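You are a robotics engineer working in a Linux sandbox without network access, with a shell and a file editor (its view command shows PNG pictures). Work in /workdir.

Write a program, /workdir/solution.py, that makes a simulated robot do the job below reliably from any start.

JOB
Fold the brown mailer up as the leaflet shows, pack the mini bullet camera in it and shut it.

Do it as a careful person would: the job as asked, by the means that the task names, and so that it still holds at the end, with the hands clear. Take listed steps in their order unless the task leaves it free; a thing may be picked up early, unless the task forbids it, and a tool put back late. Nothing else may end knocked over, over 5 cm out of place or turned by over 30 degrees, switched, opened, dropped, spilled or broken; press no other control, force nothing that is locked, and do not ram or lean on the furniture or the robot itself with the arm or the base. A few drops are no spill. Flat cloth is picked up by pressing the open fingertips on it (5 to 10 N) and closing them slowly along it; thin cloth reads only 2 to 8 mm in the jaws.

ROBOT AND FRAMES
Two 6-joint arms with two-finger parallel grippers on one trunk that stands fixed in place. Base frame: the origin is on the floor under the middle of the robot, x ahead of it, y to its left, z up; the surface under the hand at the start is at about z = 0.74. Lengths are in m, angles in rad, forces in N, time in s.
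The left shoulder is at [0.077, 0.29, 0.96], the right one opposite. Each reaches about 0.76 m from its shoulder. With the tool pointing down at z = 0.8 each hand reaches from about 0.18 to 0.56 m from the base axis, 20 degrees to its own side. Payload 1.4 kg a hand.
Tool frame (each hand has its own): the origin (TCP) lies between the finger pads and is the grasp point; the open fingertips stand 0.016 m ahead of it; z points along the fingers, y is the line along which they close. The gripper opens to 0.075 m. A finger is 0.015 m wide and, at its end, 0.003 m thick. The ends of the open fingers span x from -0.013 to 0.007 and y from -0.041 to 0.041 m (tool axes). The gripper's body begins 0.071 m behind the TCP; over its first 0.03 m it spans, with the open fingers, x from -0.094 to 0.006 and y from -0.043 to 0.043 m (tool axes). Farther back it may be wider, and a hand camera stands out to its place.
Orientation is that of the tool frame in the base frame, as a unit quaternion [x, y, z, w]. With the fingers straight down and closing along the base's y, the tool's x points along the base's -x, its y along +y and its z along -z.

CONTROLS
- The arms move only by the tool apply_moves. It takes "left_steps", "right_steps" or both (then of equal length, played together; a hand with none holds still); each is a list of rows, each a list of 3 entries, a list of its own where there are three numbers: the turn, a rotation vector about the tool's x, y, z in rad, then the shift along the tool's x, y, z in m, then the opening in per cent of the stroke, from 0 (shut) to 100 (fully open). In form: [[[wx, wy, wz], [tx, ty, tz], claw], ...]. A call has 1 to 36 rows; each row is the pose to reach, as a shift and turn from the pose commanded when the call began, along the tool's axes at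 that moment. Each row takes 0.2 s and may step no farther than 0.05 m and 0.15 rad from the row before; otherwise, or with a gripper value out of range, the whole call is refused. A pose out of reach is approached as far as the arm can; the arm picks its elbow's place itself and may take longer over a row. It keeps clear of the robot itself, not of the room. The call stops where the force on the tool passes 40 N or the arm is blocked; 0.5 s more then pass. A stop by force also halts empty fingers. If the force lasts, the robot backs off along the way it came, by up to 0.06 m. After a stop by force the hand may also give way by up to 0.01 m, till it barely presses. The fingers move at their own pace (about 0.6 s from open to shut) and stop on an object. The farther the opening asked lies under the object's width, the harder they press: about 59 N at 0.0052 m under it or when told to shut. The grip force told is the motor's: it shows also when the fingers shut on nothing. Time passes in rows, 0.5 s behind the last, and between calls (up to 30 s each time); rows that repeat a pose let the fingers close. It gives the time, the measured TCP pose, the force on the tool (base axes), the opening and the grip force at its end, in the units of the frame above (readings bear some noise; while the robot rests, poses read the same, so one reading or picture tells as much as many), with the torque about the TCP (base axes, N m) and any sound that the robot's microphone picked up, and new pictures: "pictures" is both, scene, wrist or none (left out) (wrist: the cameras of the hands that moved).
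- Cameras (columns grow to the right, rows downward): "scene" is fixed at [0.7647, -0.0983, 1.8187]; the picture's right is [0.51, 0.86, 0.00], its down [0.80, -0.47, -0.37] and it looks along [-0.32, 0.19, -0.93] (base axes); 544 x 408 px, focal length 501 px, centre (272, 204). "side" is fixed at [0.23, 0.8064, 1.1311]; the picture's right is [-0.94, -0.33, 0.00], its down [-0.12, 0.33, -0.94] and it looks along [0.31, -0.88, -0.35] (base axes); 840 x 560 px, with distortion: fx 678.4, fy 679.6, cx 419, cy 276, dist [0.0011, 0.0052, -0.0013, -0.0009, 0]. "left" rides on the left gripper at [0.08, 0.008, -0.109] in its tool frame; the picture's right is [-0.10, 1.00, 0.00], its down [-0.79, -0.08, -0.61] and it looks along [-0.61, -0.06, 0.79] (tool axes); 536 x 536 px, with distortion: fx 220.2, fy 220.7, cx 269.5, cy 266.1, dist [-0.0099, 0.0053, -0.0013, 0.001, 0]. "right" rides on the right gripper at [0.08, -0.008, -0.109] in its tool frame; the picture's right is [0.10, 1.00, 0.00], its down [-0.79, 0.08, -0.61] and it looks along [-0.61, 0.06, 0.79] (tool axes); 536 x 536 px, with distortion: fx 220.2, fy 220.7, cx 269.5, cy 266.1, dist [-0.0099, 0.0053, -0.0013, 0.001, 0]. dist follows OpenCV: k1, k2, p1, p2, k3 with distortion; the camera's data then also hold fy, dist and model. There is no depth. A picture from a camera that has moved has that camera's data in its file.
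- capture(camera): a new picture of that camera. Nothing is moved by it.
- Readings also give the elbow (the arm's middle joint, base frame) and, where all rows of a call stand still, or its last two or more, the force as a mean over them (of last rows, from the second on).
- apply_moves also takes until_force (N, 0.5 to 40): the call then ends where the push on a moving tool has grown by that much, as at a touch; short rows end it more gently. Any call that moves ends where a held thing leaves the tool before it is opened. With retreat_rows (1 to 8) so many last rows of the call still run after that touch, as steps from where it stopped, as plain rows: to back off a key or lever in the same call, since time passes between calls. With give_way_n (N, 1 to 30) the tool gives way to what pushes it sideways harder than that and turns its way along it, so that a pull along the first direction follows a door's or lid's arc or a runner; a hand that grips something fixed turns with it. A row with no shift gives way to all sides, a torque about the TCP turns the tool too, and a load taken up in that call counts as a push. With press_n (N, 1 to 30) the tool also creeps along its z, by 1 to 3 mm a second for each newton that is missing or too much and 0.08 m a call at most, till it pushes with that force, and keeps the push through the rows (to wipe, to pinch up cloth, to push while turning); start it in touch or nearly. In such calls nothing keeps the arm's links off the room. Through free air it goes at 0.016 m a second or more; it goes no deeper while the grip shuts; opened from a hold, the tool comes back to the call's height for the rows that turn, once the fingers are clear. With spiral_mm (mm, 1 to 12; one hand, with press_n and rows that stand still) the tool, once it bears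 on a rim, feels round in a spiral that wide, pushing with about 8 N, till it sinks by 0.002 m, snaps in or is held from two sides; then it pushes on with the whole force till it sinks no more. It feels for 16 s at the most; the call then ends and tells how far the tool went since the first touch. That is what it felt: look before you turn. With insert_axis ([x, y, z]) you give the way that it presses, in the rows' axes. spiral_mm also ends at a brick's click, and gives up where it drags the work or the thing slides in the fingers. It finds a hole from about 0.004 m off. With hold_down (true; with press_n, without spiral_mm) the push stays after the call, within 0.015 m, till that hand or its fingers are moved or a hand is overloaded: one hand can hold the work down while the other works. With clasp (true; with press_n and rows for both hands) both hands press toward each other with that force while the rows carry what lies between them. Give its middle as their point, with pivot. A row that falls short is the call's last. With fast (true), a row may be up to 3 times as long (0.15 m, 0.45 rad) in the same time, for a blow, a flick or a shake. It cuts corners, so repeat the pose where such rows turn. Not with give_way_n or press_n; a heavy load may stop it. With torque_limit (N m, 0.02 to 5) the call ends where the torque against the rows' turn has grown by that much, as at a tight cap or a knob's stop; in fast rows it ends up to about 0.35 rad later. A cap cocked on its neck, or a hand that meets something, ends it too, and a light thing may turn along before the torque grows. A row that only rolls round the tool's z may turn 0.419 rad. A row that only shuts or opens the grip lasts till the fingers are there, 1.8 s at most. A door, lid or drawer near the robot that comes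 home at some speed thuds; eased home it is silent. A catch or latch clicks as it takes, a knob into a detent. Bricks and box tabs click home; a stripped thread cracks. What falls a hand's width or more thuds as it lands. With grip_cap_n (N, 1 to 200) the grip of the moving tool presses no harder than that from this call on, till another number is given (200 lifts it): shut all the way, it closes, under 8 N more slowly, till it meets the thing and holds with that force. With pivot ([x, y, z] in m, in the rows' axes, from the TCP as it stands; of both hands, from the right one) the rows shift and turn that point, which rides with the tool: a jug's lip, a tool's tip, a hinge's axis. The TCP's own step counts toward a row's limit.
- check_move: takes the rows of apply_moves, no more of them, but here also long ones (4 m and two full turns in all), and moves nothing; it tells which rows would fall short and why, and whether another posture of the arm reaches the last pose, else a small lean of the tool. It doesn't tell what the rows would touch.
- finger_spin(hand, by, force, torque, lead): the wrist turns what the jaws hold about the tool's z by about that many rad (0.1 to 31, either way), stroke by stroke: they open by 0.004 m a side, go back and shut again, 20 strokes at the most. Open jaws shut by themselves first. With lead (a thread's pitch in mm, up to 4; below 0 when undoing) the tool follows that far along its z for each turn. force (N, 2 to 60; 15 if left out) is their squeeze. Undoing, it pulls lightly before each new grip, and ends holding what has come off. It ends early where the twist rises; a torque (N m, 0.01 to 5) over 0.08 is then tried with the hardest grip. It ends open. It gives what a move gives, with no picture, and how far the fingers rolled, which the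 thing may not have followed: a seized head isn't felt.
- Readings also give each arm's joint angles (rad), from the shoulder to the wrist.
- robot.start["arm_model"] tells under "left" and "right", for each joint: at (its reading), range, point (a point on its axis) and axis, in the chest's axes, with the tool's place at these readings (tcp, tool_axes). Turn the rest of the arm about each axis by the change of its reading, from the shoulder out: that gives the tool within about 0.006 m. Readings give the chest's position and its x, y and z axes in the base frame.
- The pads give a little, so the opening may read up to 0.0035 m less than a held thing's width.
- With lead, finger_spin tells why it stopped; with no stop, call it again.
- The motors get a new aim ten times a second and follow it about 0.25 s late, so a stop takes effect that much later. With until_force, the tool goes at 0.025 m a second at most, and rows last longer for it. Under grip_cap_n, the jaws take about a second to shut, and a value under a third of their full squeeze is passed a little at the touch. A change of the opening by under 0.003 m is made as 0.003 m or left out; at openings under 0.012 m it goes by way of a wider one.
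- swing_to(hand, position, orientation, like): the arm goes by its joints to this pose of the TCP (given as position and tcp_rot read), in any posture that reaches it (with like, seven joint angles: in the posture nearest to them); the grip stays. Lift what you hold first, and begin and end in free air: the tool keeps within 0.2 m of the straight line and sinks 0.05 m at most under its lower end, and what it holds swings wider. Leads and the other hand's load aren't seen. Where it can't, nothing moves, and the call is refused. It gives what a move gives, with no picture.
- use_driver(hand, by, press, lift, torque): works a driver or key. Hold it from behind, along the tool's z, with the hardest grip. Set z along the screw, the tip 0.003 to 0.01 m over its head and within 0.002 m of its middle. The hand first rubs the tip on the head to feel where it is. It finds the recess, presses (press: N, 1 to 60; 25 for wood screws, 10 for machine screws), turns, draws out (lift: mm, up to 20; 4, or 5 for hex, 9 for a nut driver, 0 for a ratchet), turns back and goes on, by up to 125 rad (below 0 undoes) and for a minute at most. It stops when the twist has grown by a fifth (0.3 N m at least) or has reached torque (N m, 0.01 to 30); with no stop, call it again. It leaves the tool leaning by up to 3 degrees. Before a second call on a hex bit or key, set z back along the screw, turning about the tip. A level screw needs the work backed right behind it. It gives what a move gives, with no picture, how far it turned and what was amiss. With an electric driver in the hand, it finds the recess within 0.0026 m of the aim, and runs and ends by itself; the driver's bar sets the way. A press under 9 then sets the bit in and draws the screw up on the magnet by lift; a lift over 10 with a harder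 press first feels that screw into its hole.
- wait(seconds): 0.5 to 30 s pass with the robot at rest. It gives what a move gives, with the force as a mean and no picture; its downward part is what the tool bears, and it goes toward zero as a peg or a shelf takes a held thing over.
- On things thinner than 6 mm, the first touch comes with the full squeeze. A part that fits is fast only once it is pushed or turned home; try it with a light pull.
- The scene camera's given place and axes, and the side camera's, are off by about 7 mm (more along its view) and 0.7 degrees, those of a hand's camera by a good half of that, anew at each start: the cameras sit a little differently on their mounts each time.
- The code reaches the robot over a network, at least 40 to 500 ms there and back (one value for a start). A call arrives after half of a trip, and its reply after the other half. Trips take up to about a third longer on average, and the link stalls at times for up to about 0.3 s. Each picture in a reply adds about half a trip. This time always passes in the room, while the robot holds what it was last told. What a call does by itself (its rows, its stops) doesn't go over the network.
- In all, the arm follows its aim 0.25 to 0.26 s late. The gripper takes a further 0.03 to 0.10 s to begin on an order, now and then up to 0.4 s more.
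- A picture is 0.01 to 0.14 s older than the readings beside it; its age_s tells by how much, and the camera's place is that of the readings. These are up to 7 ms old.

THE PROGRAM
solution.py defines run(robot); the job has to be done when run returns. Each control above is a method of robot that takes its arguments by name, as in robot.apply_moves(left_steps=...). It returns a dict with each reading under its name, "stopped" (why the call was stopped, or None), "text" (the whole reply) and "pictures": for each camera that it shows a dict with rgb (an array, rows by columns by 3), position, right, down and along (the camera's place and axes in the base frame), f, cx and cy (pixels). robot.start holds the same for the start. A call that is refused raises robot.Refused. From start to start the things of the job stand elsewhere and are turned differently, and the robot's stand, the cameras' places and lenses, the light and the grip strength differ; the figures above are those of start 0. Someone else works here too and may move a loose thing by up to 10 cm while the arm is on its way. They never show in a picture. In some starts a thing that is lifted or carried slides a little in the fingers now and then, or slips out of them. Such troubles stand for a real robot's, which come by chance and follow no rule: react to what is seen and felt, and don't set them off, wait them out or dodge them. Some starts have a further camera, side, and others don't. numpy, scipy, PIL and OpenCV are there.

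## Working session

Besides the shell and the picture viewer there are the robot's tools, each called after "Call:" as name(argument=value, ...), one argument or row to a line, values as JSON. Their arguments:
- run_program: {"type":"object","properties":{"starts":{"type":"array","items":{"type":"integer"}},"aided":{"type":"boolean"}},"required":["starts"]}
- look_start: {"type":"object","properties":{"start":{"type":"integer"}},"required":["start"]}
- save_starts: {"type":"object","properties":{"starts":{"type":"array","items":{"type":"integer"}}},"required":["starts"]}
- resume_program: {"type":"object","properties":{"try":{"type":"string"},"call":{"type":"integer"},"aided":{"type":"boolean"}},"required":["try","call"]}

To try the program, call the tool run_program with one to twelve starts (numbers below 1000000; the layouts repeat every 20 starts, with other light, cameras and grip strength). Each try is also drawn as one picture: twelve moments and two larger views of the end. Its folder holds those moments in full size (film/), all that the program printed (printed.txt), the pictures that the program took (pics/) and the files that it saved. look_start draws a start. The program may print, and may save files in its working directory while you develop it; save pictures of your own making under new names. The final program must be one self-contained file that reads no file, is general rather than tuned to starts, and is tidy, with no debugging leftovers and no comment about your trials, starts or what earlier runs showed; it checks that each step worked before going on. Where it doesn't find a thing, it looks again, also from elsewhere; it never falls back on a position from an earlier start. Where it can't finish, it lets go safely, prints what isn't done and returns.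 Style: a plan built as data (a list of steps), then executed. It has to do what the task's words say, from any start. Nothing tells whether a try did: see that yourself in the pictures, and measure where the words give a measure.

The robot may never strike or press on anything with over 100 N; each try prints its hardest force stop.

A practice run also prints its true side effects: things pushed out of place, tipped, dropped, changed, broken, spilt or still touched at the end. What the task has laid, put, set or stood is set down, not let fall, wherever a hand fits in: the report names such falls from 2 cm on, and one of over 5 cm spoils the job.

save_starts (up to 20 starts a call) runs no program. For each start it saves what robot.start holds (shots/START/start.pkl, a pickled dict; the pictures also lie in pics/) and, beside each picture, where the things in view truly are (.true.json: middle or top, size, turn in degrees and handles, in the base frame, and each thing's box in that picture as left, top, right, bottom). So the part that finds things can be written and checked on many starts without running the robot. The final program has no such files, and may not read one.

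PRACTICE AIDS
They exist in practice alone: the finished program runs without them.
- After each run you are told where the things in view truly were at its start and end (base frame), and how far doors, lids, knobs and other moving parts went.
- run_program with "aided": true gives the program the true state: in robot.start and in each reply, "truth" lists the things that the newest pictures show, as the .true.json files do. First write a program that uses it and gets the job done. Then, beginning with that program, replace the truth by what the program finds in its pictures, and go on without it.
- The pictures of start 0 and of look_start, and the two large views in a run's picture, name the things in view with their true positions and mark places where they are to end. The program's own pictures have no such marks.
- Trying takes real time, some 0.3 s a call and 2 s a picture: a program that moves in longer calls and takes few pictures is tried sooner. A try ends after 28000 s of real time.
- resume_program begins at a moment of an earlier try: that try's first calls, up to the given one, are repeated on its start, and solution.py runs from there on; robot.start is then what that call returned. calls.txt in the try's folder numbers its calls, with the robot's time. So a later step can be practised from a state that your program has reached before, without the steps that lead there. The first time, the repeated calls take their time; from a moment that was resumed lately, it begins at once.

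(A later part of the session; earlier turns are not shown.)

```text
truly, parts that move: brown mailer left outer wall turns from 90 (shut) to 0 (open) degrees: -0 at the start, -3.3 to 90.3 on the way, 89.6 at the end; brown mailer left wall top turns from 90 (shut) to 0 (open) degrees: 0 at the start, 0 to 92.4 on the way, 82.9 at the end; brown mailer left back ear turns from 90 (shut) to 0 (open) degrees: 0 at the start, 0 to 155.5 on the way, 89.5 at the end; brown mailer left inner wall turns from 90 (shut) to 0 (open) degrees: 0 at the start, 0 to 111.1 on the way, 96.3 at the end; brown mailer left front ear turns from 90 (shut) to 0 (open) degrees: -0 at the start, -48.2 to 154.4 on the way, 89.5 at the end; brown mailer back wall turns from 90 (shut) to 0 (open) degrees: -0 at the start, -0 to 129.7 on the way, 91.2 at the end; brown mailer front wall turns from 90 (shut) to 0 (open) degrees: 0 at the start, 0 to 152 on the way, 89.2 at the end; brown mailer left lid wing turns from 90 (shut) to 0 (open) degrees: 0 at the start, -14.7 to 162.8 on the way, 89 at the end

start 123: the program ran to its end; ended at 1012 s after 676 calls; force stops 1, the hardest at 40 N; side effects: none; picture: runs/105_start123/film.png
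truly, at the start (base frame, m): brown mailer middle [0.38, 0.175, 0.741], turned -62.0 degrees; mini bullet camera middle [0.518, -0.121, 0.761], turned 93.0 degrees; brown mailer inside top [0.383, 0.177, 0.743], turned -62.0 degrees; brown mailer left outer wall middle [0.323, 0.284, 0.741], turned to -0.0 degrees (shut 90.0, open 0.0); brown mailer front wall middle [0.306, 0.137, 0.741], turned to 0.0 degrees (shut 90.0, open 0.0); brown mailer left front ear middle [0.255, 0.238, 0.741], turned to -0.0 degrees (shut 90.0, open 0.0); brown mailer left wall top middle [0.308, 0.312, 0.741], turned to 0.0 degrees (shut 90.0, open 0.0); brown mailer back wall middle [0.454, 0.213, 0.741], turned to -0.0 degrees (shut 90.0, open 0.0); brown mailer left back ear middle [0.4, 0.313, 0.741], turned to 0.0 degrees (shut 90.0, open 0.0); brown mailer left inner wall middle [0.294, 0.34, 0.741], turned to 0.0 degrees (shut 90.0, open 0.0); brown mailer right front ear middle [0.36, 0.036, 0.741], turned to -0.0 degrees (shut 90.0, open 0.0); brown mailer right outer wall middle [0.436, 0.066, 0.741], turned to -0.0 degrees (shut 90.0, open 0.0); brown mailer left lid wing middle [0.478, 0.343, 0.741], turned to 0.0 degrees (shut 90.0, open 0.0); brown mailer lid middle [0.526, 0.251, 0.741], turned to -0.0 degrees (shut 90.0, open 0.0); brown mailer right back ear middle [0.505, 0.112, 0.741], turned to 0.0 degrees (shut 90.0, open 0.0); brown mailer right wall top middle [0.451, 0.038, 0.741], turned to 0.0 degrees (shut 90.0, open 0.0)
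truly, at the end (base frame, m): brown mailer left wall top middle [0.414, 0.103, 0.8], turned to 83.1 degrees (shut 90.0, open 0.0); brown mailer left outer wall middle [0.415, 0.106, 0.771], turned to 89.6 degrees (shut 90.0, open 0.0); brown mailer right wall top middle [0.405, -0.077, 0.799], turned to 93.9 degrees (shut 90.0, open 0.0); brown mailer left inner wall middle [0.414, 0.099, 0.772], turned to 96.2 degrees (shut 90.0, open 0.0); brown mailer left lid wing middle [0.415, 0.095, 0.776], turned to 89.0 degrees (shut 90.0, open 0.0); brown mailer right outer wall middle [0.405, -0.08, 0.771], turned to 89.6 degrees (shut 90.0, open 0.0); brown mailer right inner wall middle [0.405, -0.074, 0.771], turned to 86.4 degrees (shut 90.0, open 0.0); brown mailer right lid wing middle [0.406, -0.07, 0.776], turned to 87.9 degrees (shut 90.0, open 0.0); brown mailer lid middle [0.41, 0.013, 0.797], turned to 91.3 degrees (shut 90.0, open 0.0); brown mailer front wall middle [0.355, 0.016, 0.77], turned to 89.2 degrees (shut 90.0, open 0.0); brown mailer back wall middle [0.463, 0.01, 0.771], turned to 91.2 degrees (shut 90.0, open 0.0); mailer leaflet middle [0.78, 0.239, 0.873], turned -91.0 degrees
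truly, parts that move: brown mailer left outer wall turns from 90 (shut) to 0 (open) degrees: -0 at the start, -2.4 to 90.3 on the way, 89.6 at the end; brown mailer front wall turns from 90 (shut) to 0 (open) degrees: 0 at the start, 0 to 148.6 on the way, 89.2 at the end; brown mailer left front ear turns from 90 (shut) to 0 (open) degrees: -0 at the start, -34.6 to 157.4 on the way, 89.5 at the end; brown mailer left wall top turns from 90 (shut) to 0 (open) degrees: 0 at the start, 0 to 97.6 on the way, 83.1 at the end; brown mailer back wall turns from 90 (shut) to 0 (open) degrees: -0 at the start, -0 to 129.8 on the way, 91.2 at the end; brown mailer left back ear turns from 90 (shut) to 0 (open) degrees: 0 at the start, 0 to 156.2 on the way, 89.5 at the end; brown mailer left inner wall turns from 90 (shut) to 0 (open) degrees: 0 at the start, 0 to 110.4 on the way, 96.2 at the end; brown mailer right front ear turns from 90 (shut) to 0 (open) degrees: -0 at the start, -34.6 to 152.7 on the way, 89.5 at the end

start 124: the program ran to its end; ended at 890 s after 626 calls; force stops 0; side effects: none; picture: runs/105_start124/film.png
truly, at the start (base frame, m): brown mailer middle [0.336, 0.168, 0.741], turned -78.0 degrees; mini bullet camera middle [0.474, -0.111, 0.761], turned 84.0 degrees; brown mailer inside top [0.34, 0.169, 0.743], turned -78.0 degrees; brown mailer left outer wall middle [0.31, 0.288, 0.741], turned to -0.0 degrees (shut 90.0, open 0.0); brown mailer left wall top middle [0.303, 0.319, 0.741], turned to 0.0 degrees (shut 90.0, open 0.0); brown mailer left front ear middle [0.232, 0.262, 0.741], turned to -0.0 degrees (shut 90.0, open 0.0); brown mailer left back ear middle [0.392, 0.296, 0.741], turned to 0.0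 degrees (shut 90.0, open 0.0); brown mailer left inner wall middle [0.296, 0.35, 0.741], turned to 0.0 degrees (shut 90.0, open 0.0); brown mailer front wall middle [0.255, 0.15, 0.741], turned to 0.0 degrees (shut 90.0, open 0.0); brown mailer back wall middle [0.417, 0.185, 0.741], turned to -0.0 degrees (shut 90.0, open 0.0); brown mailer left lid wing middle [0.475, 0.303, 0.741], turned to 0.0 degrees (shut 90.0, open 0.0); brown mailer lid middle [0.496, 0.202, 0.741], turned to -0.0 degrees (shut 90.0, open 0.0); brown mailer right outer wall middle [0.362, 0.048, 0.741], turned to -0.0 degrees (shut 90.0, open 0.0); brown mailer right front ear middle [0.28, 0.04, 0.741], turned to -0.0 degrees (shut 90.0, open 0.0); brown mailer right back ear middle [0.439, 0.074, 0.741], turned to 0.0 degrees (shut 90.0, open 0.0); brown mailer right wall top middle [0.368, 0.016, 0.741], turned to 0.0 degrees (shut 90.0, open 0.0)
truly, at the end (base frame, m): brown mailer left wall top middle [0.402, 0.111, 0.8], turned to 82.6 degrees (shut 90.0, open 0.0); brown mailer left outer wall middle [0.402, 0.114, 0.771], turned to 89.6 degrees (shut 90.0, open 0.0); brown mailer left inner wall middle [0.401, 0.107, 0.772], turned to 96.7 degrees (shut 90.0, open 0.0); brown mailer left lid wing middle [0.402, 0.103, 0.776], turned to 89.0 degrees (shut 90.0, open 0.0); brown mailer right wall top middle [0.392, -0.07, 0.799], turned to 90.6 degrees (shut 90.0, open 0.0); brown mailer right outer wall middle [0.392, -0.073, 0.771], turned to 89.5 degrees (shut 90.0, open 0.0); brown mailer right inner wall middle [0.392, -0.066, 0.771], turned to 88.7 degrees (shut 90.0, open 0.0); brown mailer right lid wing middle [0.393, -0.062, 0.776], turned to 88.9 degrees (shut 90.0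, open 0.0); brown mailer lid middle [0.397, 0.02, 0.797], turned to 91.0 degrees (shut 90.0, open 0.0); brown mailer front wall middle [0.342, 0.023, 0.77], turned to 89.3 degrees (shut 90.0, open 0.0); brown mailer back wall middle [0.45, 0.018, 0.771], turned to 91.2 degrees (shut 90.0, open 0.0)
truly, parts that move: brown mailer left outer wall turns from 90 (shut) to 0 (open) degrees: -0 at the start, -1.3 to 90.4 on the way, 89.6 at the end; brown mailer left wall top turns from 90 (shut) to 0 (open) degrees: 0 at the start, 0 to 92.4 on the way, 82.6 at the end; brown mailer left front ear turns from 90 (shut) to 0 (open) degrees: -0 at the start, -43.1 to 157.2 on the way, 89.5 at the end; brown mailer left back ear turns from 90 (shut) to 0 (open) degrees: 0 at the start, 0 to 159.6 on the way, 89.5 at the end; brown mailer left inner wall turns from 90 (shut) to 0 (open) degrees: 0 at the start, 0 to 110.7 on the way, 96.7 at the end; brown mailer front wall turns from 90 (shut) to 0 (open) degrees: 0 at the start, 0 to 150.6 on the way, 89.3 at the end; brown mailer back wall turns from 90 (shut) to 0 (open) degrees: -0 at the start, -0 to 129.5 on the way, 91.2 at the end; brown mailer left lid wing turns from 90 (shut) to 0 (open) degrees: 0 at the start, -14.7 to 160.8 on the way, 89 at the end

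start 125: the program ran to its end; ended at 979 s after 623 calls; force stops 0; side effects: none; picture: runs/105_start125/film.png
truly, at the start (base frame, m): brown mailer middle [0.297, 0.05, 0.741], turned -95.0 degrees; mini bullet camera middle [0.393, -0.268, 0.761], turned 108.0 degrees; brown mailer inside top [0.301, 0.05, 0.743], turned -95.0 degrees; brown mailer left outer wall middle [0.308, 0.172, 0.741], turned to -0.0 degrees (shut 90.0, open 0.0); brown mailer left wall top middle [0.311, 0.205, 0.741], turned to 0.0 degrees (shut 90.0, open 0.0); brown mailer left back ear middle [0.389, 0.156, 0.741], turned to 0.0 degrees (shut 90.0, open 0.0); brown mailer left front ear middle [0.226, 0.171, 0.741], turned to -0.0 degrees (shut 90.0, open 0.0); brown mailer left inner wall middle [0.314, 0.236, 0.741], turned to 0.0 degrees (shut 90.0, open 0.0); brown mailer back wall middle [0.38, 0.043, 0.741], turned to -0.0 degrees (shut 90.0, open 0.0); brown mailer front wall middle [0.215, 0.058, 0.741], turned to 0.0 degrees (shut 90.0, open 0.0); brown mailer left lid wing middle [0.471, 0.139, 0.741], turned to 0.0 degrees (shut 90.0, open 0.0); brown mailer lid middle [0.461, 0.036, 0.741], turned to -0.0 degrees (shut 90.0, open 0.0); brown mailer right outer wall middle [0.287, -0.072, 0.741], turned to -0.0 degrees (shut 90.0, open 0.0); brown mailer right back ear middle [0.369, -0.07, 0.741], turned to 0.0 degrees (shut 90.0, open 0.0); brown mailer right front ear middle [0.206, -0.056, 0.741], turned to -0.0 degrees (shut 90.0, open 0.0); brown mailer right wall top middle [0.284, -0.104, 0.741], turned to 0.0 degrees (shut 90.0, open 0.0)
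truly, at the end (base frame, m): brown mailer left wall top middle [0.422, 0.094, 0.8], turned to 83.2 degrees (shut 90.0, open 0.0); brown mailer left outer wall middle [0.422, 0.098, 0.771], turned to 89.6 degrees (shut 90.0, open 0.0); brown mailer right wall top middle [0.421, -0.086, 0.8], turned to 83.9 degrees (shut 90.0, open 0.0); brown mailer left inner wall middle [0.422, 0.091, 0.772], turned to 96.0 degrees (shut 90.0, open 0.0); brown mailer left lid wing middle [0.423, 0.087, 0.776], turned to 89.0 degrees (shut 90.0, open 0.0); brown mailer right outer wall middle [0.421, -0.089, 0.771], turned to 89.5 degrees (shut 90.0, open 0.0); brown mailer right inner wall middle [0.421, -0.082, 0.772], turned to 95.3 degrees (shut 90.0, open 0.0); brown mailer right lid wing middle [0.422, -0.078, 0.776], turned to 89.0 degrees (shut 90.0, open 0.0); brown mailer lid middle [0.422, 0.004, 0.797], turned to 91.3 degrees (shut 90.0, open 0.0); brown mailer front wall middle [0.367, 0.005, 0.77], turned to 89.2 degrees (shut 90.0, open 0.0); brown mailer tuck flap middle [0.37, 0.005, 0.769], turned to 88.3 degrees (shut 90.0, open 0.0); brown mailer back wall middle [0.475, 0.004, 0.771], turned to 91.2 degrees (shut 90.0, open 0.0); mailer leaflet middle [0.698, 0.036, 0.873], turned -86.0 degrees
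truly, parts that move: brown mailer left outer wall turns from 90 (shut) to 0 (open) degrees: -0 at the start, -2.1 to 90.3 on the way, 89.6 at the end; brown mailer left wall top turns from 90 (shut) to 0 (open) degrees: 0 at the start, -0.1 to 97.3 on the way, 83.2 at the end; brown mailer left back ear turns from 90 (shut) to 0 (open) degrees: 0 at the start, 0 to 153.5 on the way, 89.5 at the end; brown mailer left front ear turns from 90 (shut) to 0 (open) degrees: -0 at the start, -28.4 to 155.1 on the way, 89.5 at the end; brown mailer left inner wall turns from 90 (shut) to 0 (open) degrees: 0 at the start, -0.1 to 110.9 on the way, 96 at the end; brown mailer back wall turns from 90 (shut) to 0 (open) degrees: -0 at the start, -0 to 130.4 on the way, 91.2 at the end; brown mailer front wall turns from 90 (shut) to 0 (open) degrees: 0 at the start, 0 to 147.2 on the way, 89.2 at the end; brown mailer left lid wing turns from 90 (shut) to 0 (open) degrees: 0 at the start, -16.8 to 161.1 on the way, 89 at the end

start 126: the program ran to its end; ended at 922 s after 666 calls; force stops 0; side effects: none; picture: runs/105_start126/film.png
truly, at the start (base frame, m): brown mailer middle [0.384, 0.15, 0.741], turned -68.0 degrees; mini bullet camera middle [0.474, -0.173, 0.761], turned -87.0 degrees; brown mailer inside top [0.388, 0.152, 0.743], turned -68.0 degrees; brown mailer left outer wall middle [0.337, 0.264, 0.741], turned to -0.0 degrees (shut 90.0, open 0.0); brown mailer left wall top middle [0.325, 0.293, 0.741], turned to 0.0 degrees (shut 90.0, open 0.0); brown mailer left back ear middle [0.416, 0.287, 0.741], turned to 0.0 degrees (shut 90.0, open 0.0); brown mailer left inner wall middle [0.313, 0.323, 0.741], turned to 0.0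 degrees (shut 90.0, open 0.0); brown mailer left front ear middle [0.265, 0.224, 0.741], turned to -0.0 degrees (shut 90.0, open 0.0); brown mailer back wall middle [0.461, 0.182, 0.741], turned to -0.0 degrees (shut 90.0, open 0.0); brown mailer front wall middle [0.307, 0.119, 0.741], turned to 0.0 degrees (shut 90.0, open 0.0); brown mailer left lid wing middle [0.497, 0.309, 0.741], turned to 0.0 degrees (shut 90.0, open 0.0); brown mailer lid middle [0.536, 0.213, 0.741], turned to -0.0 degrees (shut 90.0, open 0.0); brown mailer right outer wall middle [0.431, 0.037, 0.741], turned to -0.0 degrees (shut 90.0, open 0.0); brown mailer right back ear middle [0.503, 0.077, 0.741], turned to 0.0 degrees (shut 90.0, open 0.0); brown mailer right front ear middle [0.352, 0.014, 0.741], turned to -0.0 degrees (shut 90.0, open 0.0); brown mailer right wall top middle [0.443, 0.007, 0.741], turned to 0.0 degrees (shut 90.0, open 0.0)
truly, at the end (base frame, m): brown mailer left wall top middle [0.404, 0.102, 0.8], turned to 83.0 degrees (shut 90.0, open 0.0); brown mailer left outer wall middle [0.404, 0.105, 0.771], turned to 89.6 degrees (shut 90.0, open 0.0); brown mailer left inner wall middle [0.404, 0.098, 0.772], turned to 96.2 degrees (shut 90.0, open 0.0); brown mailer left lid wing middle [0.405, 0.094, 0.776], turned to 89.0 degrees (shut 90.0, open 0.0); brown mailer right wall top middle [0.407, -0.079, 0.799], turned to 93.3 degrees (shut 90.0, open 0.0); brown mailer right outer wall middle [0.407, -0.082, 0.771], turned to 89.5 degrees (shut 90.0, open 0.0); brown mailer right inner wall middle [0.407, -0.075, 0.771], turned to 86.4 degrees (shut 90.0, open 0.0); brown mailer right lid wing middle [0.408, -0.071, 0.776], turned to 88.5 degrees (shut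 90.0, open 0.0); brown mailer lid middle [0.406, 0.011, 0.797], turned to 91.3 degrees (shut 90.0, open 0.0); brown mailer front wall middle [0.351, 0.01, 0.77], turned to 89.2 degrees (shut 90.0, open 0.0); brown mailer back wall middle [0.459, 0.012, 0.771], turned to 91.2 degrees (shut 90.0, open 0.0)
truly, parts that move: brown mailer left outer wall turns from 90 (shut) to 0 (open) degrees: -0 at the start, -2.8 to 90.3 on the way, 89.6 at the end; brown mailer left wall top turns from 90 (shut) to 0 (open) degrees: 0 at the start, 0 to 97.4 on the way, 83 at the end; brown mailer left back ear turns from 90 (shut) to 0 (open) degrees: 0 at the start, 0 to 154.2 on the way, 89.5 at the end; brown mailer left inner wall turns from 90 (shut) to 0 (open) degrees: 0 at the start, 0 to 110.6 on the way, 96.2 at the end; brown mailer left front ear turns from 90 (shut) to 0 (open) degrees: -0 at the start, -27.9 to 154.8 on the way, 89.5 at the end; brown mailer back wall turns from 90 (shut) to 0 (open) degrees: -0 at the start, -0 to 129.4 on the way, 91.2 at the end; brown mailer front wall turns from 90 (shut) to 0 (open) degrees: 0 at the start, 0 to 147.1 on the way, 89.2 at the end; brown mailer left lid wing turns from 90 (shut) to 0 (open) degrees: 0 at the start, -16.6 to 161.7 on the way, 89 at the end
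set the bullet camera aside: the bullet camera is not between the fingers

start 127: the program ran to its end; ended at 1190 s after 676 calls; force stops 0; side effects: none; picture: runs/105_start127/film.png
truly, at the start (base frame, m): brown mailer middle [0.422, 0.157, 0.741], turned -58.0 degrees; mini bullet camera middle [0.467, -0.106, 0.761], turned 98.0 degrees; brown mailer inside top [0.426, 0.159, 0.743], turned -58.0 degrees; brown mailer left front ear middle [0.293, 0.21, 0.741], turned to -0.0 degrees (shut 90.0, open 0.0); brown mailer left outer wall middle [0.358, 0.261, 0.741], turned to -0.0 degrees (shut 90.0, open 0.0); brown mailer left wall top middle [0.341, 0.288, 0.741], turned to 0.0 degrees (shut 90.0, open 0.0); brown mailer front wall middle [0.352, 0.113, 0.741], turned to 0.0 degrees (shut 90.0, open 0.0); brown mailer left inner wall middle [0.324, 0.315, 0.741], turned to 0.0 degrees (shut 90.0, open 0.0); brown mailer left back ear middle [0.432, 0.296, 0.741], turned to 0.0 degrees (shut 90.0, open 0.0); brown mailer back wall middle [0.493, 0.2, 0.741], turned to -0.0 degrees (shut 90.0, open 0.0); brown mailer right front ear middle [0.413, 0.017, 0.741], turned to -0.0 degrees (shut 90.0, open 0.0); brown mailer right outer wall middle [0.487, 0.052, 0.741], turned to -0.0 degrees (shut 90.0, open 0.0); brown mailer left lid wing middle [0.508, 0.331, 0.741], turned to 0.0 degrees (shut 90.0, open 0.0); brown mailer lid middle [0.562, 0.243, 0.741], turned to -0.0 degrees (shut 90.0, open 0.0); brown mailer right back ear middle [0.551, 0.103, 0.741], turned to 0.0 degrees (shut 90.0, open 0.0); brown mailer right wall top middle [0.504, 0.025, 0.741], turned to 0.0 degrees (shut 90.0, open 0.0)
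truly, at the end (base frame, m): brown mailer left wall top middle [0.413, 0.117, 0.8], turned to 82.6 degrees (shut 90.0, open 0.0); brown mailer left outer wall middle [0.413, 0.12, 0.771], turned to 89.6 degrees (shut 90.0, open 0.0); brown mailer left inner wall middle [0.413, 0.113, 0.772], turned to 96.7 degrees (shut 90.0, open 0.0); brown mailer left lid wing middle [0.414, 0.109, 0.776], turned to 89.0 degrees (shut 90.0, open 0.0); brown mailer right wall top middle [0.418, -0.063, 0.8], turned to 86.9 degrees (shut 90.0, open 0.0); brown mailer right outer wall middle [0.418, -0.067, 0.771], turned to 89.6 degrees (shut 90.0, open 0.0); brown mailer right inner wall middle [0.418, -0.06, 0.771], turned to 93.4 degrees (shut 90.0, open 0.0); brown mailer right lid wing middle [0.418, -0.056, 0.776], turned to 87.9 degrees (shut 90.0, open 0.0); brown mailer lid middle [0.416, 0.027, 0.797], turned to 91.2 degrees (shut 90.0, open 0.0); brown mailer front wall middle [0.361, 0.025, 0.77], turned to 89.2 degrees (shut 90.0, open 0.0); brown mailer back wall middle [0.469, 0.028, 0.771], turned to 91.2 degrees (shut 90.0, open 0.0)
truly, parts that move: brown mailer left front ear turns from 90 (shut) to 0 (open) degrees: -0 at the start, -41.7 to 155.1 on the way, 89.5 at the end; brown mailer left outer wall turns from 90 (shut) to 0 (open) degrees: -0 at the start, -1.4 to 90.5 on the way, 89.6 at the end; brown mailer left wall top turns from 90 (shut) to 0 (open) degrees: 0 at the start, 0 to 89.2 on the way, 82.6 at the end; brown mailer front wall turns from 90 (shut) to 0 (open) degrees: 0 at the start, 0 to 150.6 on the way, 89.2 at the end; brown mailer left inner wall turns from 90 (shut) to 0 (open) degrees: 0 at the start, 0 to 109.7 on the way, 96.7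 at the end; brown mailer left back ear turns from 90 (shut) to 0 (open) degrees: 0 at the start, 0 to 154.5 on the way, 89.5 at the end; brown mailer back wall turns from 90 (shut) to 0 (open) degrees: -0 at the start, -0 to 129.2 on the way, 91.2 at the end; brown mailer right front ear turns from 90 (shut) to 0 (open) degrees: -0 at the start, -41.7 to 150.9 on the way, 89.5 at the end

start 128: the program ran to its end; ended at 1096 s after 662 calls; force stops 0; side effects: none; picture: runs/105_start128/film.png
truly, at the start (base frame, m): brown mailer middle [0.282, 0.057, 0.741], turned -108.0 degrees; mini bullet camera middle [0.475, -0.231, 0.761], turned 125.0 degrees; brown mailer inside top [0.286, 0.056, 0.743], turned -108.0 degrees; brown mailer right lid wing middle [0.408, -0.091, 0.741], turned to 0.0 degrees (shut 90.0, open 0.0); brown mailer right back ear middle [0.325, -0.076, 0.741], turned to 0.0 degrees (shut 90.0, open 0.0); brown mailer right inner wall middle [0.225, -0.12, 0.741], turned to 0.0 degrees (shut 90.0, open 0.0); brown mailer right wall top middle [0.235, -0.09, 0.741], turned to 0.0 degrees (shut 90.0, open 0.0); brown mailer left outer wall middle [0.32, 0.174, 0.741], turned to -0.0 degrees (shut 90.0, open 0.0); brown mailer right outer wall middle [0.245, -0.059, 0.741], turned to -0.0 degrees (shut 90.0, open 0.0); brown mailer left back ear middle [0.395, 0.141, 0.741], turned to 0.0 degrees (shut 90.0, open 0.0); brown mailer left wall top middle [0.33, 0.205, 0.741], turned to 0.0 degrees (shut 90.0, open 0.0); brown mailer back wall middle [0.362, 0.032, 0.741], turned to -0.0 degrees (shut 90.0, open 0.0); brown mailer left front ear middle [0.24, 0.191, 0.741], turned to -0.0 degrees (shut 90.0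, open 0.0); brown mailer front wall middle [0.204, 0.083, 0.741], turned to 0.0 degrees (shut 90.0, open 0.0); brown mailer left inner wall middle [0.34, 0.235, 0.741], turned to 0.0 degrees (shut 90.0, open 0.0); brown mailer lid middle [0.439, 0.007, 0.741], turned to -0.0 degrees (shut 90.0, open 0.0)
truly, at the end (base frame, m): brown mailer left wall top middle [0.407, 0.117, 0.8], turned to 82.2 degrees (shut 90.0, open 0.0); brown mailer right wall top middle [0.417, -0.063, 0.799], turned to 93.2 degrees (shut 90.0, open 0.0); brown mailer left outer wall middle [0.407, 0.12, 0.771], turned to 89.6 degrees (shut 90.0, open 0.0); brown mailer left inner wall middle [0.407, 0.113, 0.772], turned to 97.1 degrees (shut 90.0, open 0.0); brown mailer left lid wing middle [0.408, 0.109, 0.776], turned to 89.0 degrees (shut 90.0, open 0.0); brown mailer right outer wall middle [0.418, -0.066, 0.771], turned to 89.5 degrees (shut 90.0, open 0.0); brown mailer right inner wall middle [0.417, -0.059, 0.771], turned to 86.4 degrees (shut 90.0, open 0.0); brown mailer right lid wing middle [0.418, -0.055, 0.776], turned to 88.6 degrees (shut 90.0, open 0.0); brown mailer lid middle [0.413, 0.027, 0.797], turned to 91.2 degrees (shut 90.0, open 0.0); brown mailer front wall middle [0.358, 0.024, 0.77], turned to 89.2 degrees (shut 90.0, open 0.0); brown mailer back wall middle [0.466, 0.03, 0.771], turned to 91.2 degrees (shut 90.0, open 0.0); mailer leaflet middle [0.7, 0.05, 0.873], turned -94.0 degrees
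truly, parts that move: brown mailer right lid wing turns from 90 (shut) to 0 (open) degrees: 0 at the start, -2 to 162.6 on the way, 88.6 at the end; brown mailer right back ear turns from 90 (shut) to 0 (open) degrees: 0 at the start, -0.3 to 156.6 on the way, 89.5 at the end; brown mailer right inner wall turns from 90 (shut) to 0 (open) degrees: 0 at the start, 0 to 109.3 on the way, 86.4 at the end; brown mailer right wall top turns from 90 (shut) to 0 (open) degrees: 0 at the start, 0 to 94 on the way, 93.2 at the end; brown mailer left outer wall turns from 90 (shut) to 0 (open) degrees: -0 at the start, -2.6 to 90.4 on the way, 89.6 at the end; brown mailer right outer wall turns from 90 (shut) to 0 (open) degrees: -0 at the start, -0 to 90.4 on the way, 89.5 at the end; brown mailer left back ear turns from 90 (shut) to 0 (open) degrees: 0 at the start, 0 to 161.7 on the way, 89.5 at the end; brown mailer left wall top turns from 90 (shut) to 0 (open) degrees: 0 at the start, 0 to 97.9 on the way, 82.2 at the end

start 129: the program ran to its end; ended at 961 s after 691 calls; force stops 0; side effects: none; picture: runs/105_start129/film.png
truly, at the start (base frame, m): brown mailer middle [0.405, 0.043, 0.741], turned -63.0 degrees; mini bullet camera middle [0.512, -0.253, 0.761], turned 73.0 degrees; brown mailer inside top [0.409, 0.045, 0.743], turned -63.0 degrees; brown mailer left front ear middle [0.281, 0.108, 0.741], turned to -0.0 degrees (shut 90.0, open 0.0); brown mailer left outer wall middle [0.351, 0.153, 0.741], turned to -0.0 degrees (shut 90.0, open 0.0); brown mailer left wall top middle [0.336, 0.182, 0.741], turned to 0.0 degrees (shut 90.0, open 0.0); brown mailer left inner wall middle [0.322, 0.21, 0.741], turned to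 0.0 degrees (shut 90.0, open 0.0); brown mailer front wall middle [0.331, 0.006, 0.741], turned to 0.0 degrees (shut 90.0, open 0.0); brown mailer left back ear middle [0.428, 0.181, 0.741], turned to 0.0 degrees (shut 90.0, open 0.0); brown mailer back wall middle [0.48, 0.08, 0.741], turned to -0.0 degrees (shut 90.0, open 0.0); brown mailer left lid wing middle [0.507, 0.209, 0.741], turned to 0.0 degrees (shut 90.0, open 0.0); brown mailer right front ear middle [0.383, -0.095, 0.741], turned to -0.0 degrees (shut 90.0, open 0.0); brown mailer right outer wall middle [0.46, -0.067, 0.741], turned to -0.0 degrees (shut 90.0, open 0.0); brown mailer lid middle [0.552, 0.116, 0.741], turned to -0.0 degrees (shut 90.0, open 0.0); brown mailer right back ear middle [0.529, -0.022, 0.741], turned to 0.0 degrees (shut 90.0, open 0.0); brown mailer right wall top middle [0.474, -0.096, 0.741], turned to 0.0 degrees (shut 90.0, open 0.0)
truly, at the end (base frame, m): brown mailer left wall top middle [0.406, 0.1, 0.8], turned to 82.9 degrees (shut 90.0, open 0.0); brown mailer left outer wall middle [0.406, 0.103, 0.771], turned to 89.6 degrees (shut 90.0, open 0.0); brown mailer left inner wall middle [0.405, 0.096, 0.772], turned to 96.4 degrees (shut 90.0, open 0.0); brown mailer left lid wing middle [0.406, 0.092, 0.776], turned to 89.0 degrees (shut 90.0, open 0.0); brown mailer right wall top middle [0.394, -0.08, 0.8], turned to 88.9 degrees (shut 90.0, open 0.0); brown mailer right outer wall middle [0.393, -0.084, 0.771], turned to 89.6 degrees (shut 90.0, open 0.0); brown mailer right inner wall middle [0.394, -0.077, 0.771], turned to 91.4 degrees (shut 90.0, open 0.0); brown mailer right lid wing middle [0.395, -0.073, 0.776], turned to 87.9 degrees (shut 90.0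, open 0.0); brown mailer lid middle [0.4, 0.01, 0.797], turned to 91.3 degrees (shut 90.0, open 0.0); brown mailer front wall middle [0.345, 0.013, 0.77], turned to 89.2 degrees (shut 90.0, open 0.0); brown mailer back wall middle [0.453, 0.006, 0.771], turned to 91.2 degrees (shut 90.0, open 0.0)
truly, parts that move: brown mailer left front ear turns from 90 (shut) to 0 (open) degrees: -0 at the start, -37.2 to 154.3 on the way, 89.5 at the end; brown mailer left outer wall turns from 90 (shut) to 0 (open) degrees: -0 at the start, -1 to 90.3 on the way, 89.6 at the end; brown mailer left wall top turns from 90 (shut) to 0 (open) degrees: 0 at the start, 0 to 97.5 on the way, 82.9 at the end; brown mailer left inner wall turns from 90 (shut) to 0 (open) degrees: 0 at the start, 0 to 109.6 on the way, 96.4 at the end; brown mailer front wall turns from 90 (shut) to 0 (open) degrees: 0 at the start, 0 to 149.3 on the way, 89.2 at the end; brown mailer left back ear turns from 90 (shut) to 0 (open) degrees: 0 at the start, 0 to 154.9 on the way, 89.5 at the end; brown mailer back wall turns from 90 (shut) to 0 (open) degrees: -0 at the start, -0 to 129.2 on the way, 91.2 at the end; brown mailer left lid wing turns from 90 (shut) to 0 (open) degrees: 0 at the start, -15.5 to 161.8 on the way, 89 at the end
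```

```bash
cd /workdir
cat dev/ends.py; python3 dev/ends.py 105; cat runs/105_start*/printed.txt
```

```text
"""ends.py RUN: for each start, three late film frames"""
import sys,glob,cv2,numpy as np
O=[]
for d in sorted(glob.glob('runs/%s_start*'%sys.argv[1])):
    F=sorted(glob.glob(d+'/film/*.png'))
    for f in (F[8],F[9],F[-1]):
        im=cv2.imread(f); h,w=im.shape[:2]; im=cv2.resize(im[h//6:h*5//6,w//5:w*4//5],(250,208),interpolation=cv2.INTER_AREA); im=(255*(im/255.)**.75).astype('u1')
        cv2.putText(im,d.split('start')[1]+' '+f.split('_')[-1][:-4],(3,14),0,.5,(0,255,255)); O.append(im)
O+=[O[0]*0]*(-len(O)%6)
cv2.imwrite('dev/m.png',np.vstack([np.hstack(O[i:i+6]) for i in range(0,len(O),6)]))
set the bullet camera aside: the bullet camera is not between the fingers
```

View /workdir/dev/m.png

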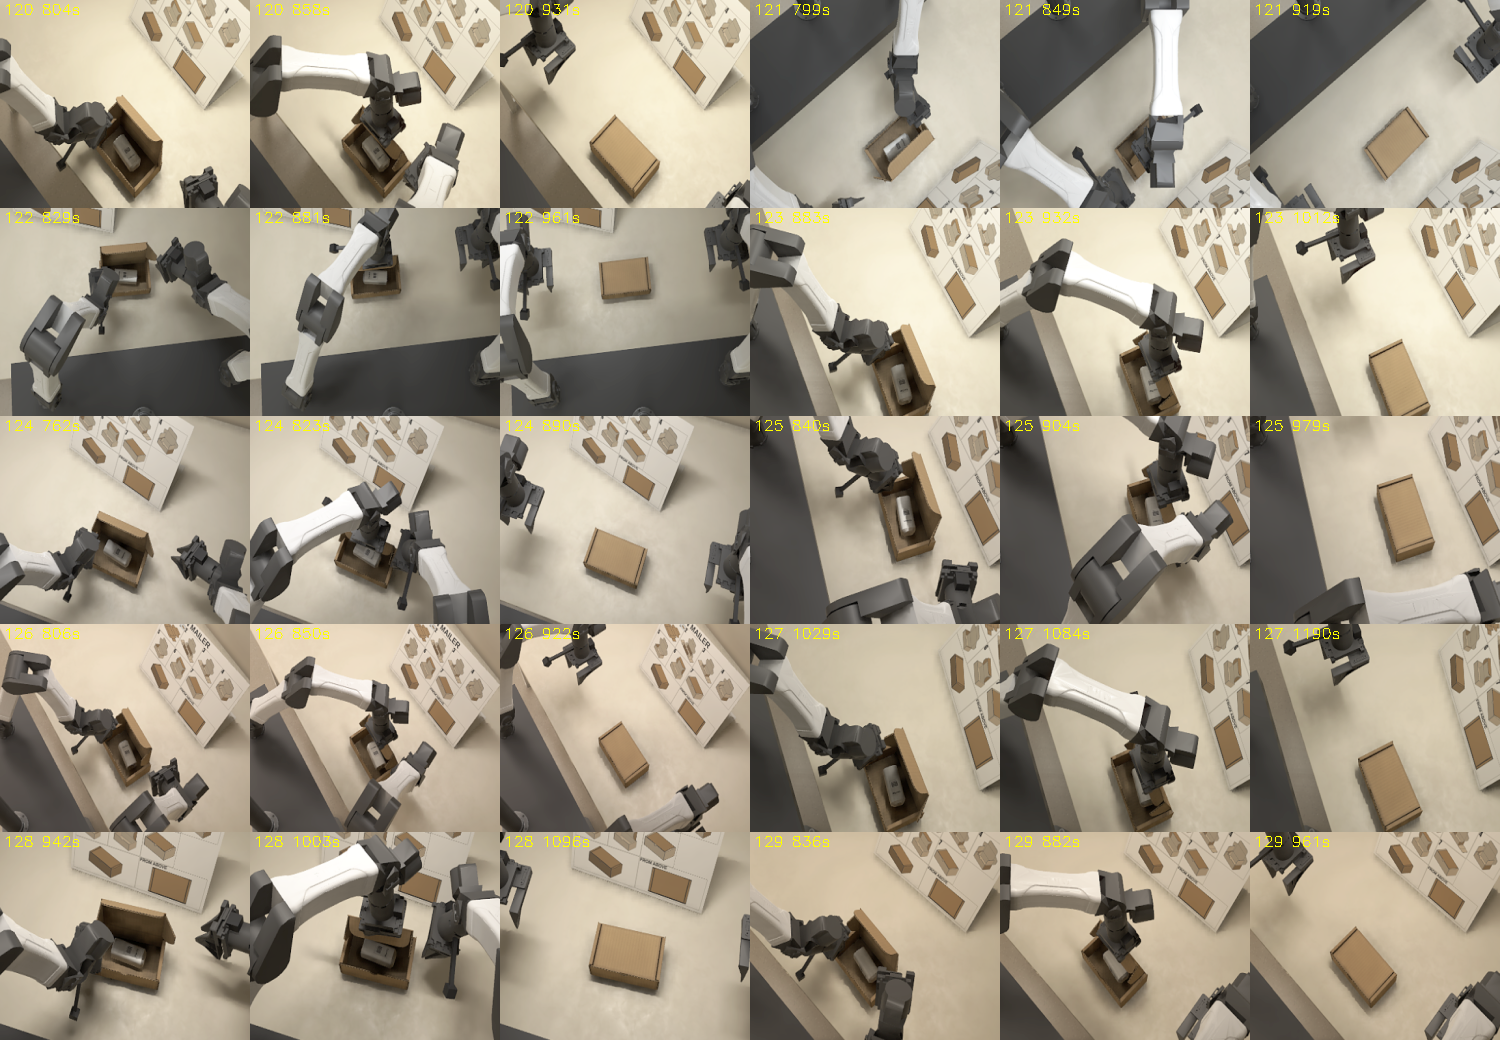

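```bash
cd /workdir
cmp solution.py dev/final_v2.py
```

```text
(no output)
```

Call:
run_program(
  starts=[130,131,132,133,134,135,136,137,138,139],
)

```text
start 130: the program ran to its end; ended at 996 s after 645 calls; force stops 0; side effects: none; picture: runs/106_start130/film.png
truly, at the start (base frame, m): brown mailer middle [0.301, 0.111, 0.741], turned -74.0 degrees; mini bullet camera middle [0.366, -0.136, 0.761], turned 121.0 degrees; brown mailer inside top [0.305, 0.112, 0.743], turned -74.0 degrees; brown mailer left outer wall middle [0.268, 0.229, 0.741], turned to -0.0 degrees (shut 90.0, open 0.0); brown mailer left wall top middle [0.259, 0.26, 0.741], turned to 0.0 degrees (shut 90.0, open 0.0); brown mailer left front ear middle [0.192, 0.199, 0.741], turned to -0.0 degrees (shut 90.0, open 0.0); brown mailer left back ear middle [0.349, 0.243, 0.741], turned to 0.0 degrees (shut 90.0, open 0.0); brown mailer front wall middle [0.221, 0.089, 0.741], turned to 0.0 degrees (shut 90.0, open 0.0); brown mailer left inner wall middle [0.251, 0.291, 0.741], turned to 0.0 degrees (shut 90.0, open 0.0); brown mailer back wall middle [0.381, 0.134, 0.741], turned to -0.0 degrees (shut 90.0, open 0.0); brown mailer left lid wing middle [0.432, 0.255, 0.741], turned to 0.0 degrees (shut 90.0, open 0.0); brown mailer lid middle [0.459, 0.155, 0.741], turned to -0.0 degrees (shut 90.0, open 0.0); brown mailer right outer wall middle [0.334, -0.007, 0.741], turned to -0.0 degrees (shut 90.0, open 0.0); brown mailer right front ear middle [0.253, -0.02, 0.741], turned to -0.0 degrees (shut 90.0, open 0.0); brown mailer right back ear middle [0.41, 0.024, 0.741], turned to 0.0 degrees (shut 90.0, open 0.0); brown mailer right wall top middle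 [0.342, -0.038, 0.741], turned to 0.0 degrees (shut 90.0, open 0.0)
truly, at the end (base frame, m): brown mailer left wall top middle [0.422, 0.119, 0.8], turned to 85.2 degrees (shut 90.0, open 0.0); brown mailer left outer wall middle [0.422, 0.122, 0.771], turned to 89.5 degrees (shut 90.0, open 0.0); brown mailer left inner wall middle [0.422, 0.115, 0.772], turned to 94.1 degrees (shut 90.0, open 0.0); brown mailer left lid wing middle [0.423, 0.111, 0.776], turned to 88.9 degrees (shut 90.0, open 0.0); brown mailer right wall top middle [0.423, -0.061, 0.8], turned to 84.1 degrees (shut 90.0, open 0.0); brown mailer right outer wall middle [0.423, -0.065, 0.771], turned to 89.5 degrees (shut 90.0, open 0.0); brown mailer right inner wall middle [0.423, -0.058, 0.772], turned to 95.2 degrees (shut 90.0, open 0.0); brown mailer right lid wing middle [0.424, -0.054, 0.776], turned to 89.0 degrees (shut 90.0, open 0.0); brown mailer lid middle [0.423, 0.029, 0.797], turned to 91.2 degrees (shut 90.0, open 0.0); brown mailer front wall middle [0.368, 0.029, 0.77], turned to 89.3 degrees (shut 90.0, open 0.0); brown mailer tuck flap middle [0.371, 0.029, 0.77], turned to 88.4 degrees (shut 90.0, open 0.0); brown mailer back wall middle [0.476, 0.029, 0.771], turned to 91.2 degrees (shut 90.0, open 0.0); mailer leaflet middle [0.702, 0.13, 0.873], turned -102.0 degrees
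truly, parts that move: brown mailer left outer wall turns from 90 (shut) to 0 (open) degrees: -0 at the start, -2.1 to 90.3 on the way, 89.5 at the end; brown mailer left wall top turns from 90 (shut) to 0 (open) degrees: 0 at the start, -0.1 to 92.4 on the way, 85.2 at the end; brown mailer left front ear turns from 90 (shut) to 0 (open) degrees: -0 at the start, -36 to 154 on the way, 89.5 at the end; brown mailer left back ear turns from 90 (shut) to 0 (open) degrees: 0 at the start, 0 to 153.4 on the way, 89.5 at the end; brown mailer front wall turns from 90 (shut) to 0 (open) degrees: 0 at the start, 0 to 148.9 on the way, 89.3 at the end; brown mailer left inner wall turns from 90 (shut) to 0 (open) degrees: 0 at the start, 0 to 102.9 on the way, 94.1 at the end; brown mailer back wall turns from 90 (shut) to 0 (open) degrees: -0 at the start, -0 to 129.8 on the way, 91.2 at the end; brown mailer left lid wing turns from 90 (shut) to 0 (open) degrees: 0 at the start, -15.8 to 160.9 on the way, 88.9 at the end
pack the bullet camera: the bullet camera is not between the fingers

start 131: the program ran to its end; ended at 1161 s after 686 calls; force stops 0; side effects: none; picture: runs/106_start131/film.png
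truly, at the start (base frame, m): brown mailer middle [0.365, 0.201, 0.741], turned -80.0 degrees; mini bullet camera middle [0.477, -0.078, 0.761], turned -129.0 degrees; brown mailer inside top [0.369, 0.202, 0.743], turned -80.0 degrees; brown mailer left front ear middle [0.264, 0.299, 0.741], turned to -0.0 degrees (shut 90.0, open 0.0); brown mailer left outer wall middle [0.343, 0.322, 0.741], turned to -0.0 degrees (shut 90.0, open 0.0); brown mailer left wall top middle [0.338, 0.354, 0.741], turned to 0.0 degrees (shut 90.0, open 0.0); brown mailer front wall middle [0.284, 0.187, 0.741], turned to 0.0 degrees (shut 90.0, open 0.0); brown mailer left inner wall middle [0.332, 0.385, 0.741], turned to 0.0 degrees (shut 90.0, open 0.0); brown mailer left back ear middle [0.425, 0.328, 0.741], turned to 0.0 degrees (shut 90.0, open 0.0); brown mailer back wall middle [0.447, 0.216, 0.741], turned to -0.0 degrees (shut 90.0, open 0.0); brown mailer right front ear middle [0.305, 0.075, 0.741], turned to -0.0 degrees (shut 90.0, open 0.0); brown mailer right outer wall middle [0.387, 0.081, 0.741], turned to -0.0 degrees (shut 90.0, open 0.0); brown mailer left lid wing middle [0.509, 0.332, 0.741], turned to 0.0 degrees (shut 90.0, open 0.0); brown mailer lid middle [0.527, 0.23, 0.741], turned to -0.0 degrees (shut 90.0, open 0.0); brown mailer right back ear middle [0.465, 0.104, 0.741], turned to 0.0 degrees (shut 90.0, open 0.0); brown mailer right wall top middle [0.392, 0.049, 0.741], turned to 0.0 degrees (shut 90.0, open 0.0)
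truly, at the end (base frame, m): brown mailer left wall top middle [0.417, 0.11, 0.8], turned to 85.9 degrees (shut 90.0, open 0.0); brown mailer left outer wall middle [0.417, 0.113, 0.771], turned to 89.5 degrees (shut 90.0, open 0.0); brown mailer left inner wall middle [0.416, 0.106, 0.772], turned to 93.3 degrees (shut 90.0, open 0.0); brown mailer left lid wing middle [0.417, 0.102, 0.776], turned to 89.1 degrees (shut 90.0, open 0.0); brown mailer right wall top middle [0.403, -0.07, 0.799], turned to 92.8 degrees (shut 90.0, open 0.0); brown mailer right outer wall middle [0.403, -0.074, 0.771], turned to 89.5 degrees (shut 90.0, open 0.0); brown mailer right inner wall middle [0.403, -0.067, 0.771], turned to 86.5 degrees (shut 90.0, open 0.0); brown mailer right lid wing middle [0.404, -0.063, 0.776], turned to 88.9 degrees (shut 90.0, open 0.0); brown mailer lid middle [0.41, 0.02, 0.797], turned to 91.3 degrees (shut 90.0, open 0.0); brown mailer front wall middle [0.356, 0.024, 0.77], turned to 89.2 degrees (shut 90.0, open 0.0); brown mailer back wall middle [0.463, 0.016, 0.771], turned to 91.2 degrees (shut 90.0, open 0.0); mailer leaflet middle [0.77, 0.206, 0.873], turned -97.0 degrees
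truly, parts that move: brown mailer left front ear turns from 90 (shut) to 0 (open) degrees: -0 at the start, -31.1 to 158.3 on the way, 89.5 at the end; brown mailer left outer wall turns from 90 (shut) to 0 (open) degrees: -0 at the start, -2.6 to 90.3 on the way, 89.5 at the end; brown mailer left wall top turns from 90 (shut) to 0 (open) degrees: 0 at the start, 0 to 97.7 on the way, 85.9 at the end; brown mailer front wall turns from 90 (shut) to 0 (open) degrees: 0 at the start, 0 to 147.8 on the way, 89.2 at the end; brown mailer left inner wall turns from 90 (shut) to 0 (open) degrees: 0 at the start, 0 to 108.4 on the way, 93.3 at the end; brown mailer left back ear turns from 90 (shut) to 0 (open) degrees: 0 at the start, 0 to 154.7 on the way, 89.5 at the end; brown mailer back wall turns from 90 (shut) to 0 (open) degrees: -0 at the start, -0.2 to 129.8 on the way, 91.2 at the end; brown mailer right front ear turns from 90 (shut) to 0 (open) degrees: -0 at the start, -31.1 to 154 on the way, 89.5 at the end

start 132: the program ran to its end; ended at 973 s after 659 calls; force stops 0; side effects: none; picture: runs/106_start132/film.png
truly, at the start (base frame, m): brown mailer middle [0.325, 0.133, 0.741], turned -102.0 degrees; mini bullet camera middle [0.44, -0.147, 0.761], turned -143.0 degrees; brown mailer inside top [0.329, 0.132, 0.743], turned -102.0 degrees; brown mailer right inner wall middle [0.285, -0.049, 0.741], turned to 0.0 degrees (shut 90.0, open 0.0); brown mailer right wall top middle [0.292, -0.018, 0.741], turned to 0.0 degrees (shut 90.0, open 0.0); brown mailer right outer wall middle [0.299, 0.014, 0.741], turned to -0.0 degrees (shut 90.0, open 0.0); brown mailer right front ear middle [0.221, 0.04, 0.741], turned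 to -0.0 degrees (shut 90.0, open 0.0); brown mailer right back ear middle [0.38, 0.005, 0.741], turned to 0.0 degrees (shut 90.0, open 0.0); brown mailer front wall middle [0.244, 0.151, 0.741], turned to 0.0 degrees (shut 90.0, open 0.0); brown mailer left front ear middle [0.27, 0.262, 0.741], turned to -0.0 degrees (shut 90.0, open 0.0); brown mailer left outer wall middle [0.351, 0.253, 0.741], turned to -0.0 degrees (shut 90.0, open 0.0); brown mailer back wall middle [0.406, 0.115, 0.741], turned to -0.0 degrees (shut 90.0, open 0.0); brown mailer right lid wing middle [0.464, -0.003, 0.741], turned to 0.0 degrees (shut 90.0, open 0.0); brown mailer left wall top middle [0.358, 0.284, 0.741], turned to 0.0 degrees (shut 90.0, open 0.0); brown mailer left back ear middle [0.429, 0.227, 0.741], turned to 0.0 degrees (shut 90.0, open 0.0); brown mailer left inner wall middle [0.365, 0.315, 0.741], turned to 0.0 degrees (shut 90.0, open 0.0)
truly, at the end (base frame, m): brown mailer left wall top middle [0.396, 0.112, 0.8], turned to 82.8 degrees (shut 90.0, open 0.0); brown mailer left outer wall middle [0.396, 0.115, 0.771], turned to 89.6 degrees (shut 90.0, open 0.0); brown mailer left lid wing middle [0.397, 0.104, 0.776], turned to 89.0 degrees (shut 90.0, open 0.0); brown mailer right wall top middle [0.397, -0.069, 0.799], turned to 93.8 degrees (shut 90.0, open 0.0); brown mailer right outer wall middle [0.397, -0.072, 0.771], turned to 89.6 degrees (shut 90.0, open 0.0); brown mailer right inner wall middle [0.397, -0.065, 0.771], turned to 86.4 degrees (shut 90.0, open 0.0); brown mailer right lid wing middle [0.398, -0.061, 0.776], turned to 87.9 degrees (shut 90.0, open 0.0); brown mailer lid middle [0.397, 0.021, 0.797], turned to 91.3 degrees (shut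 90.0, open 0.0); brown mailer front wall middle [0.342, 0.021, 0.77], turned to 89.2 degrees (shut 90.0, open 0.0); brown mailer back wall middle [0.45, 0.022, 0.771], turned to 91.2 degrees (shut 90.0, open 0.0)
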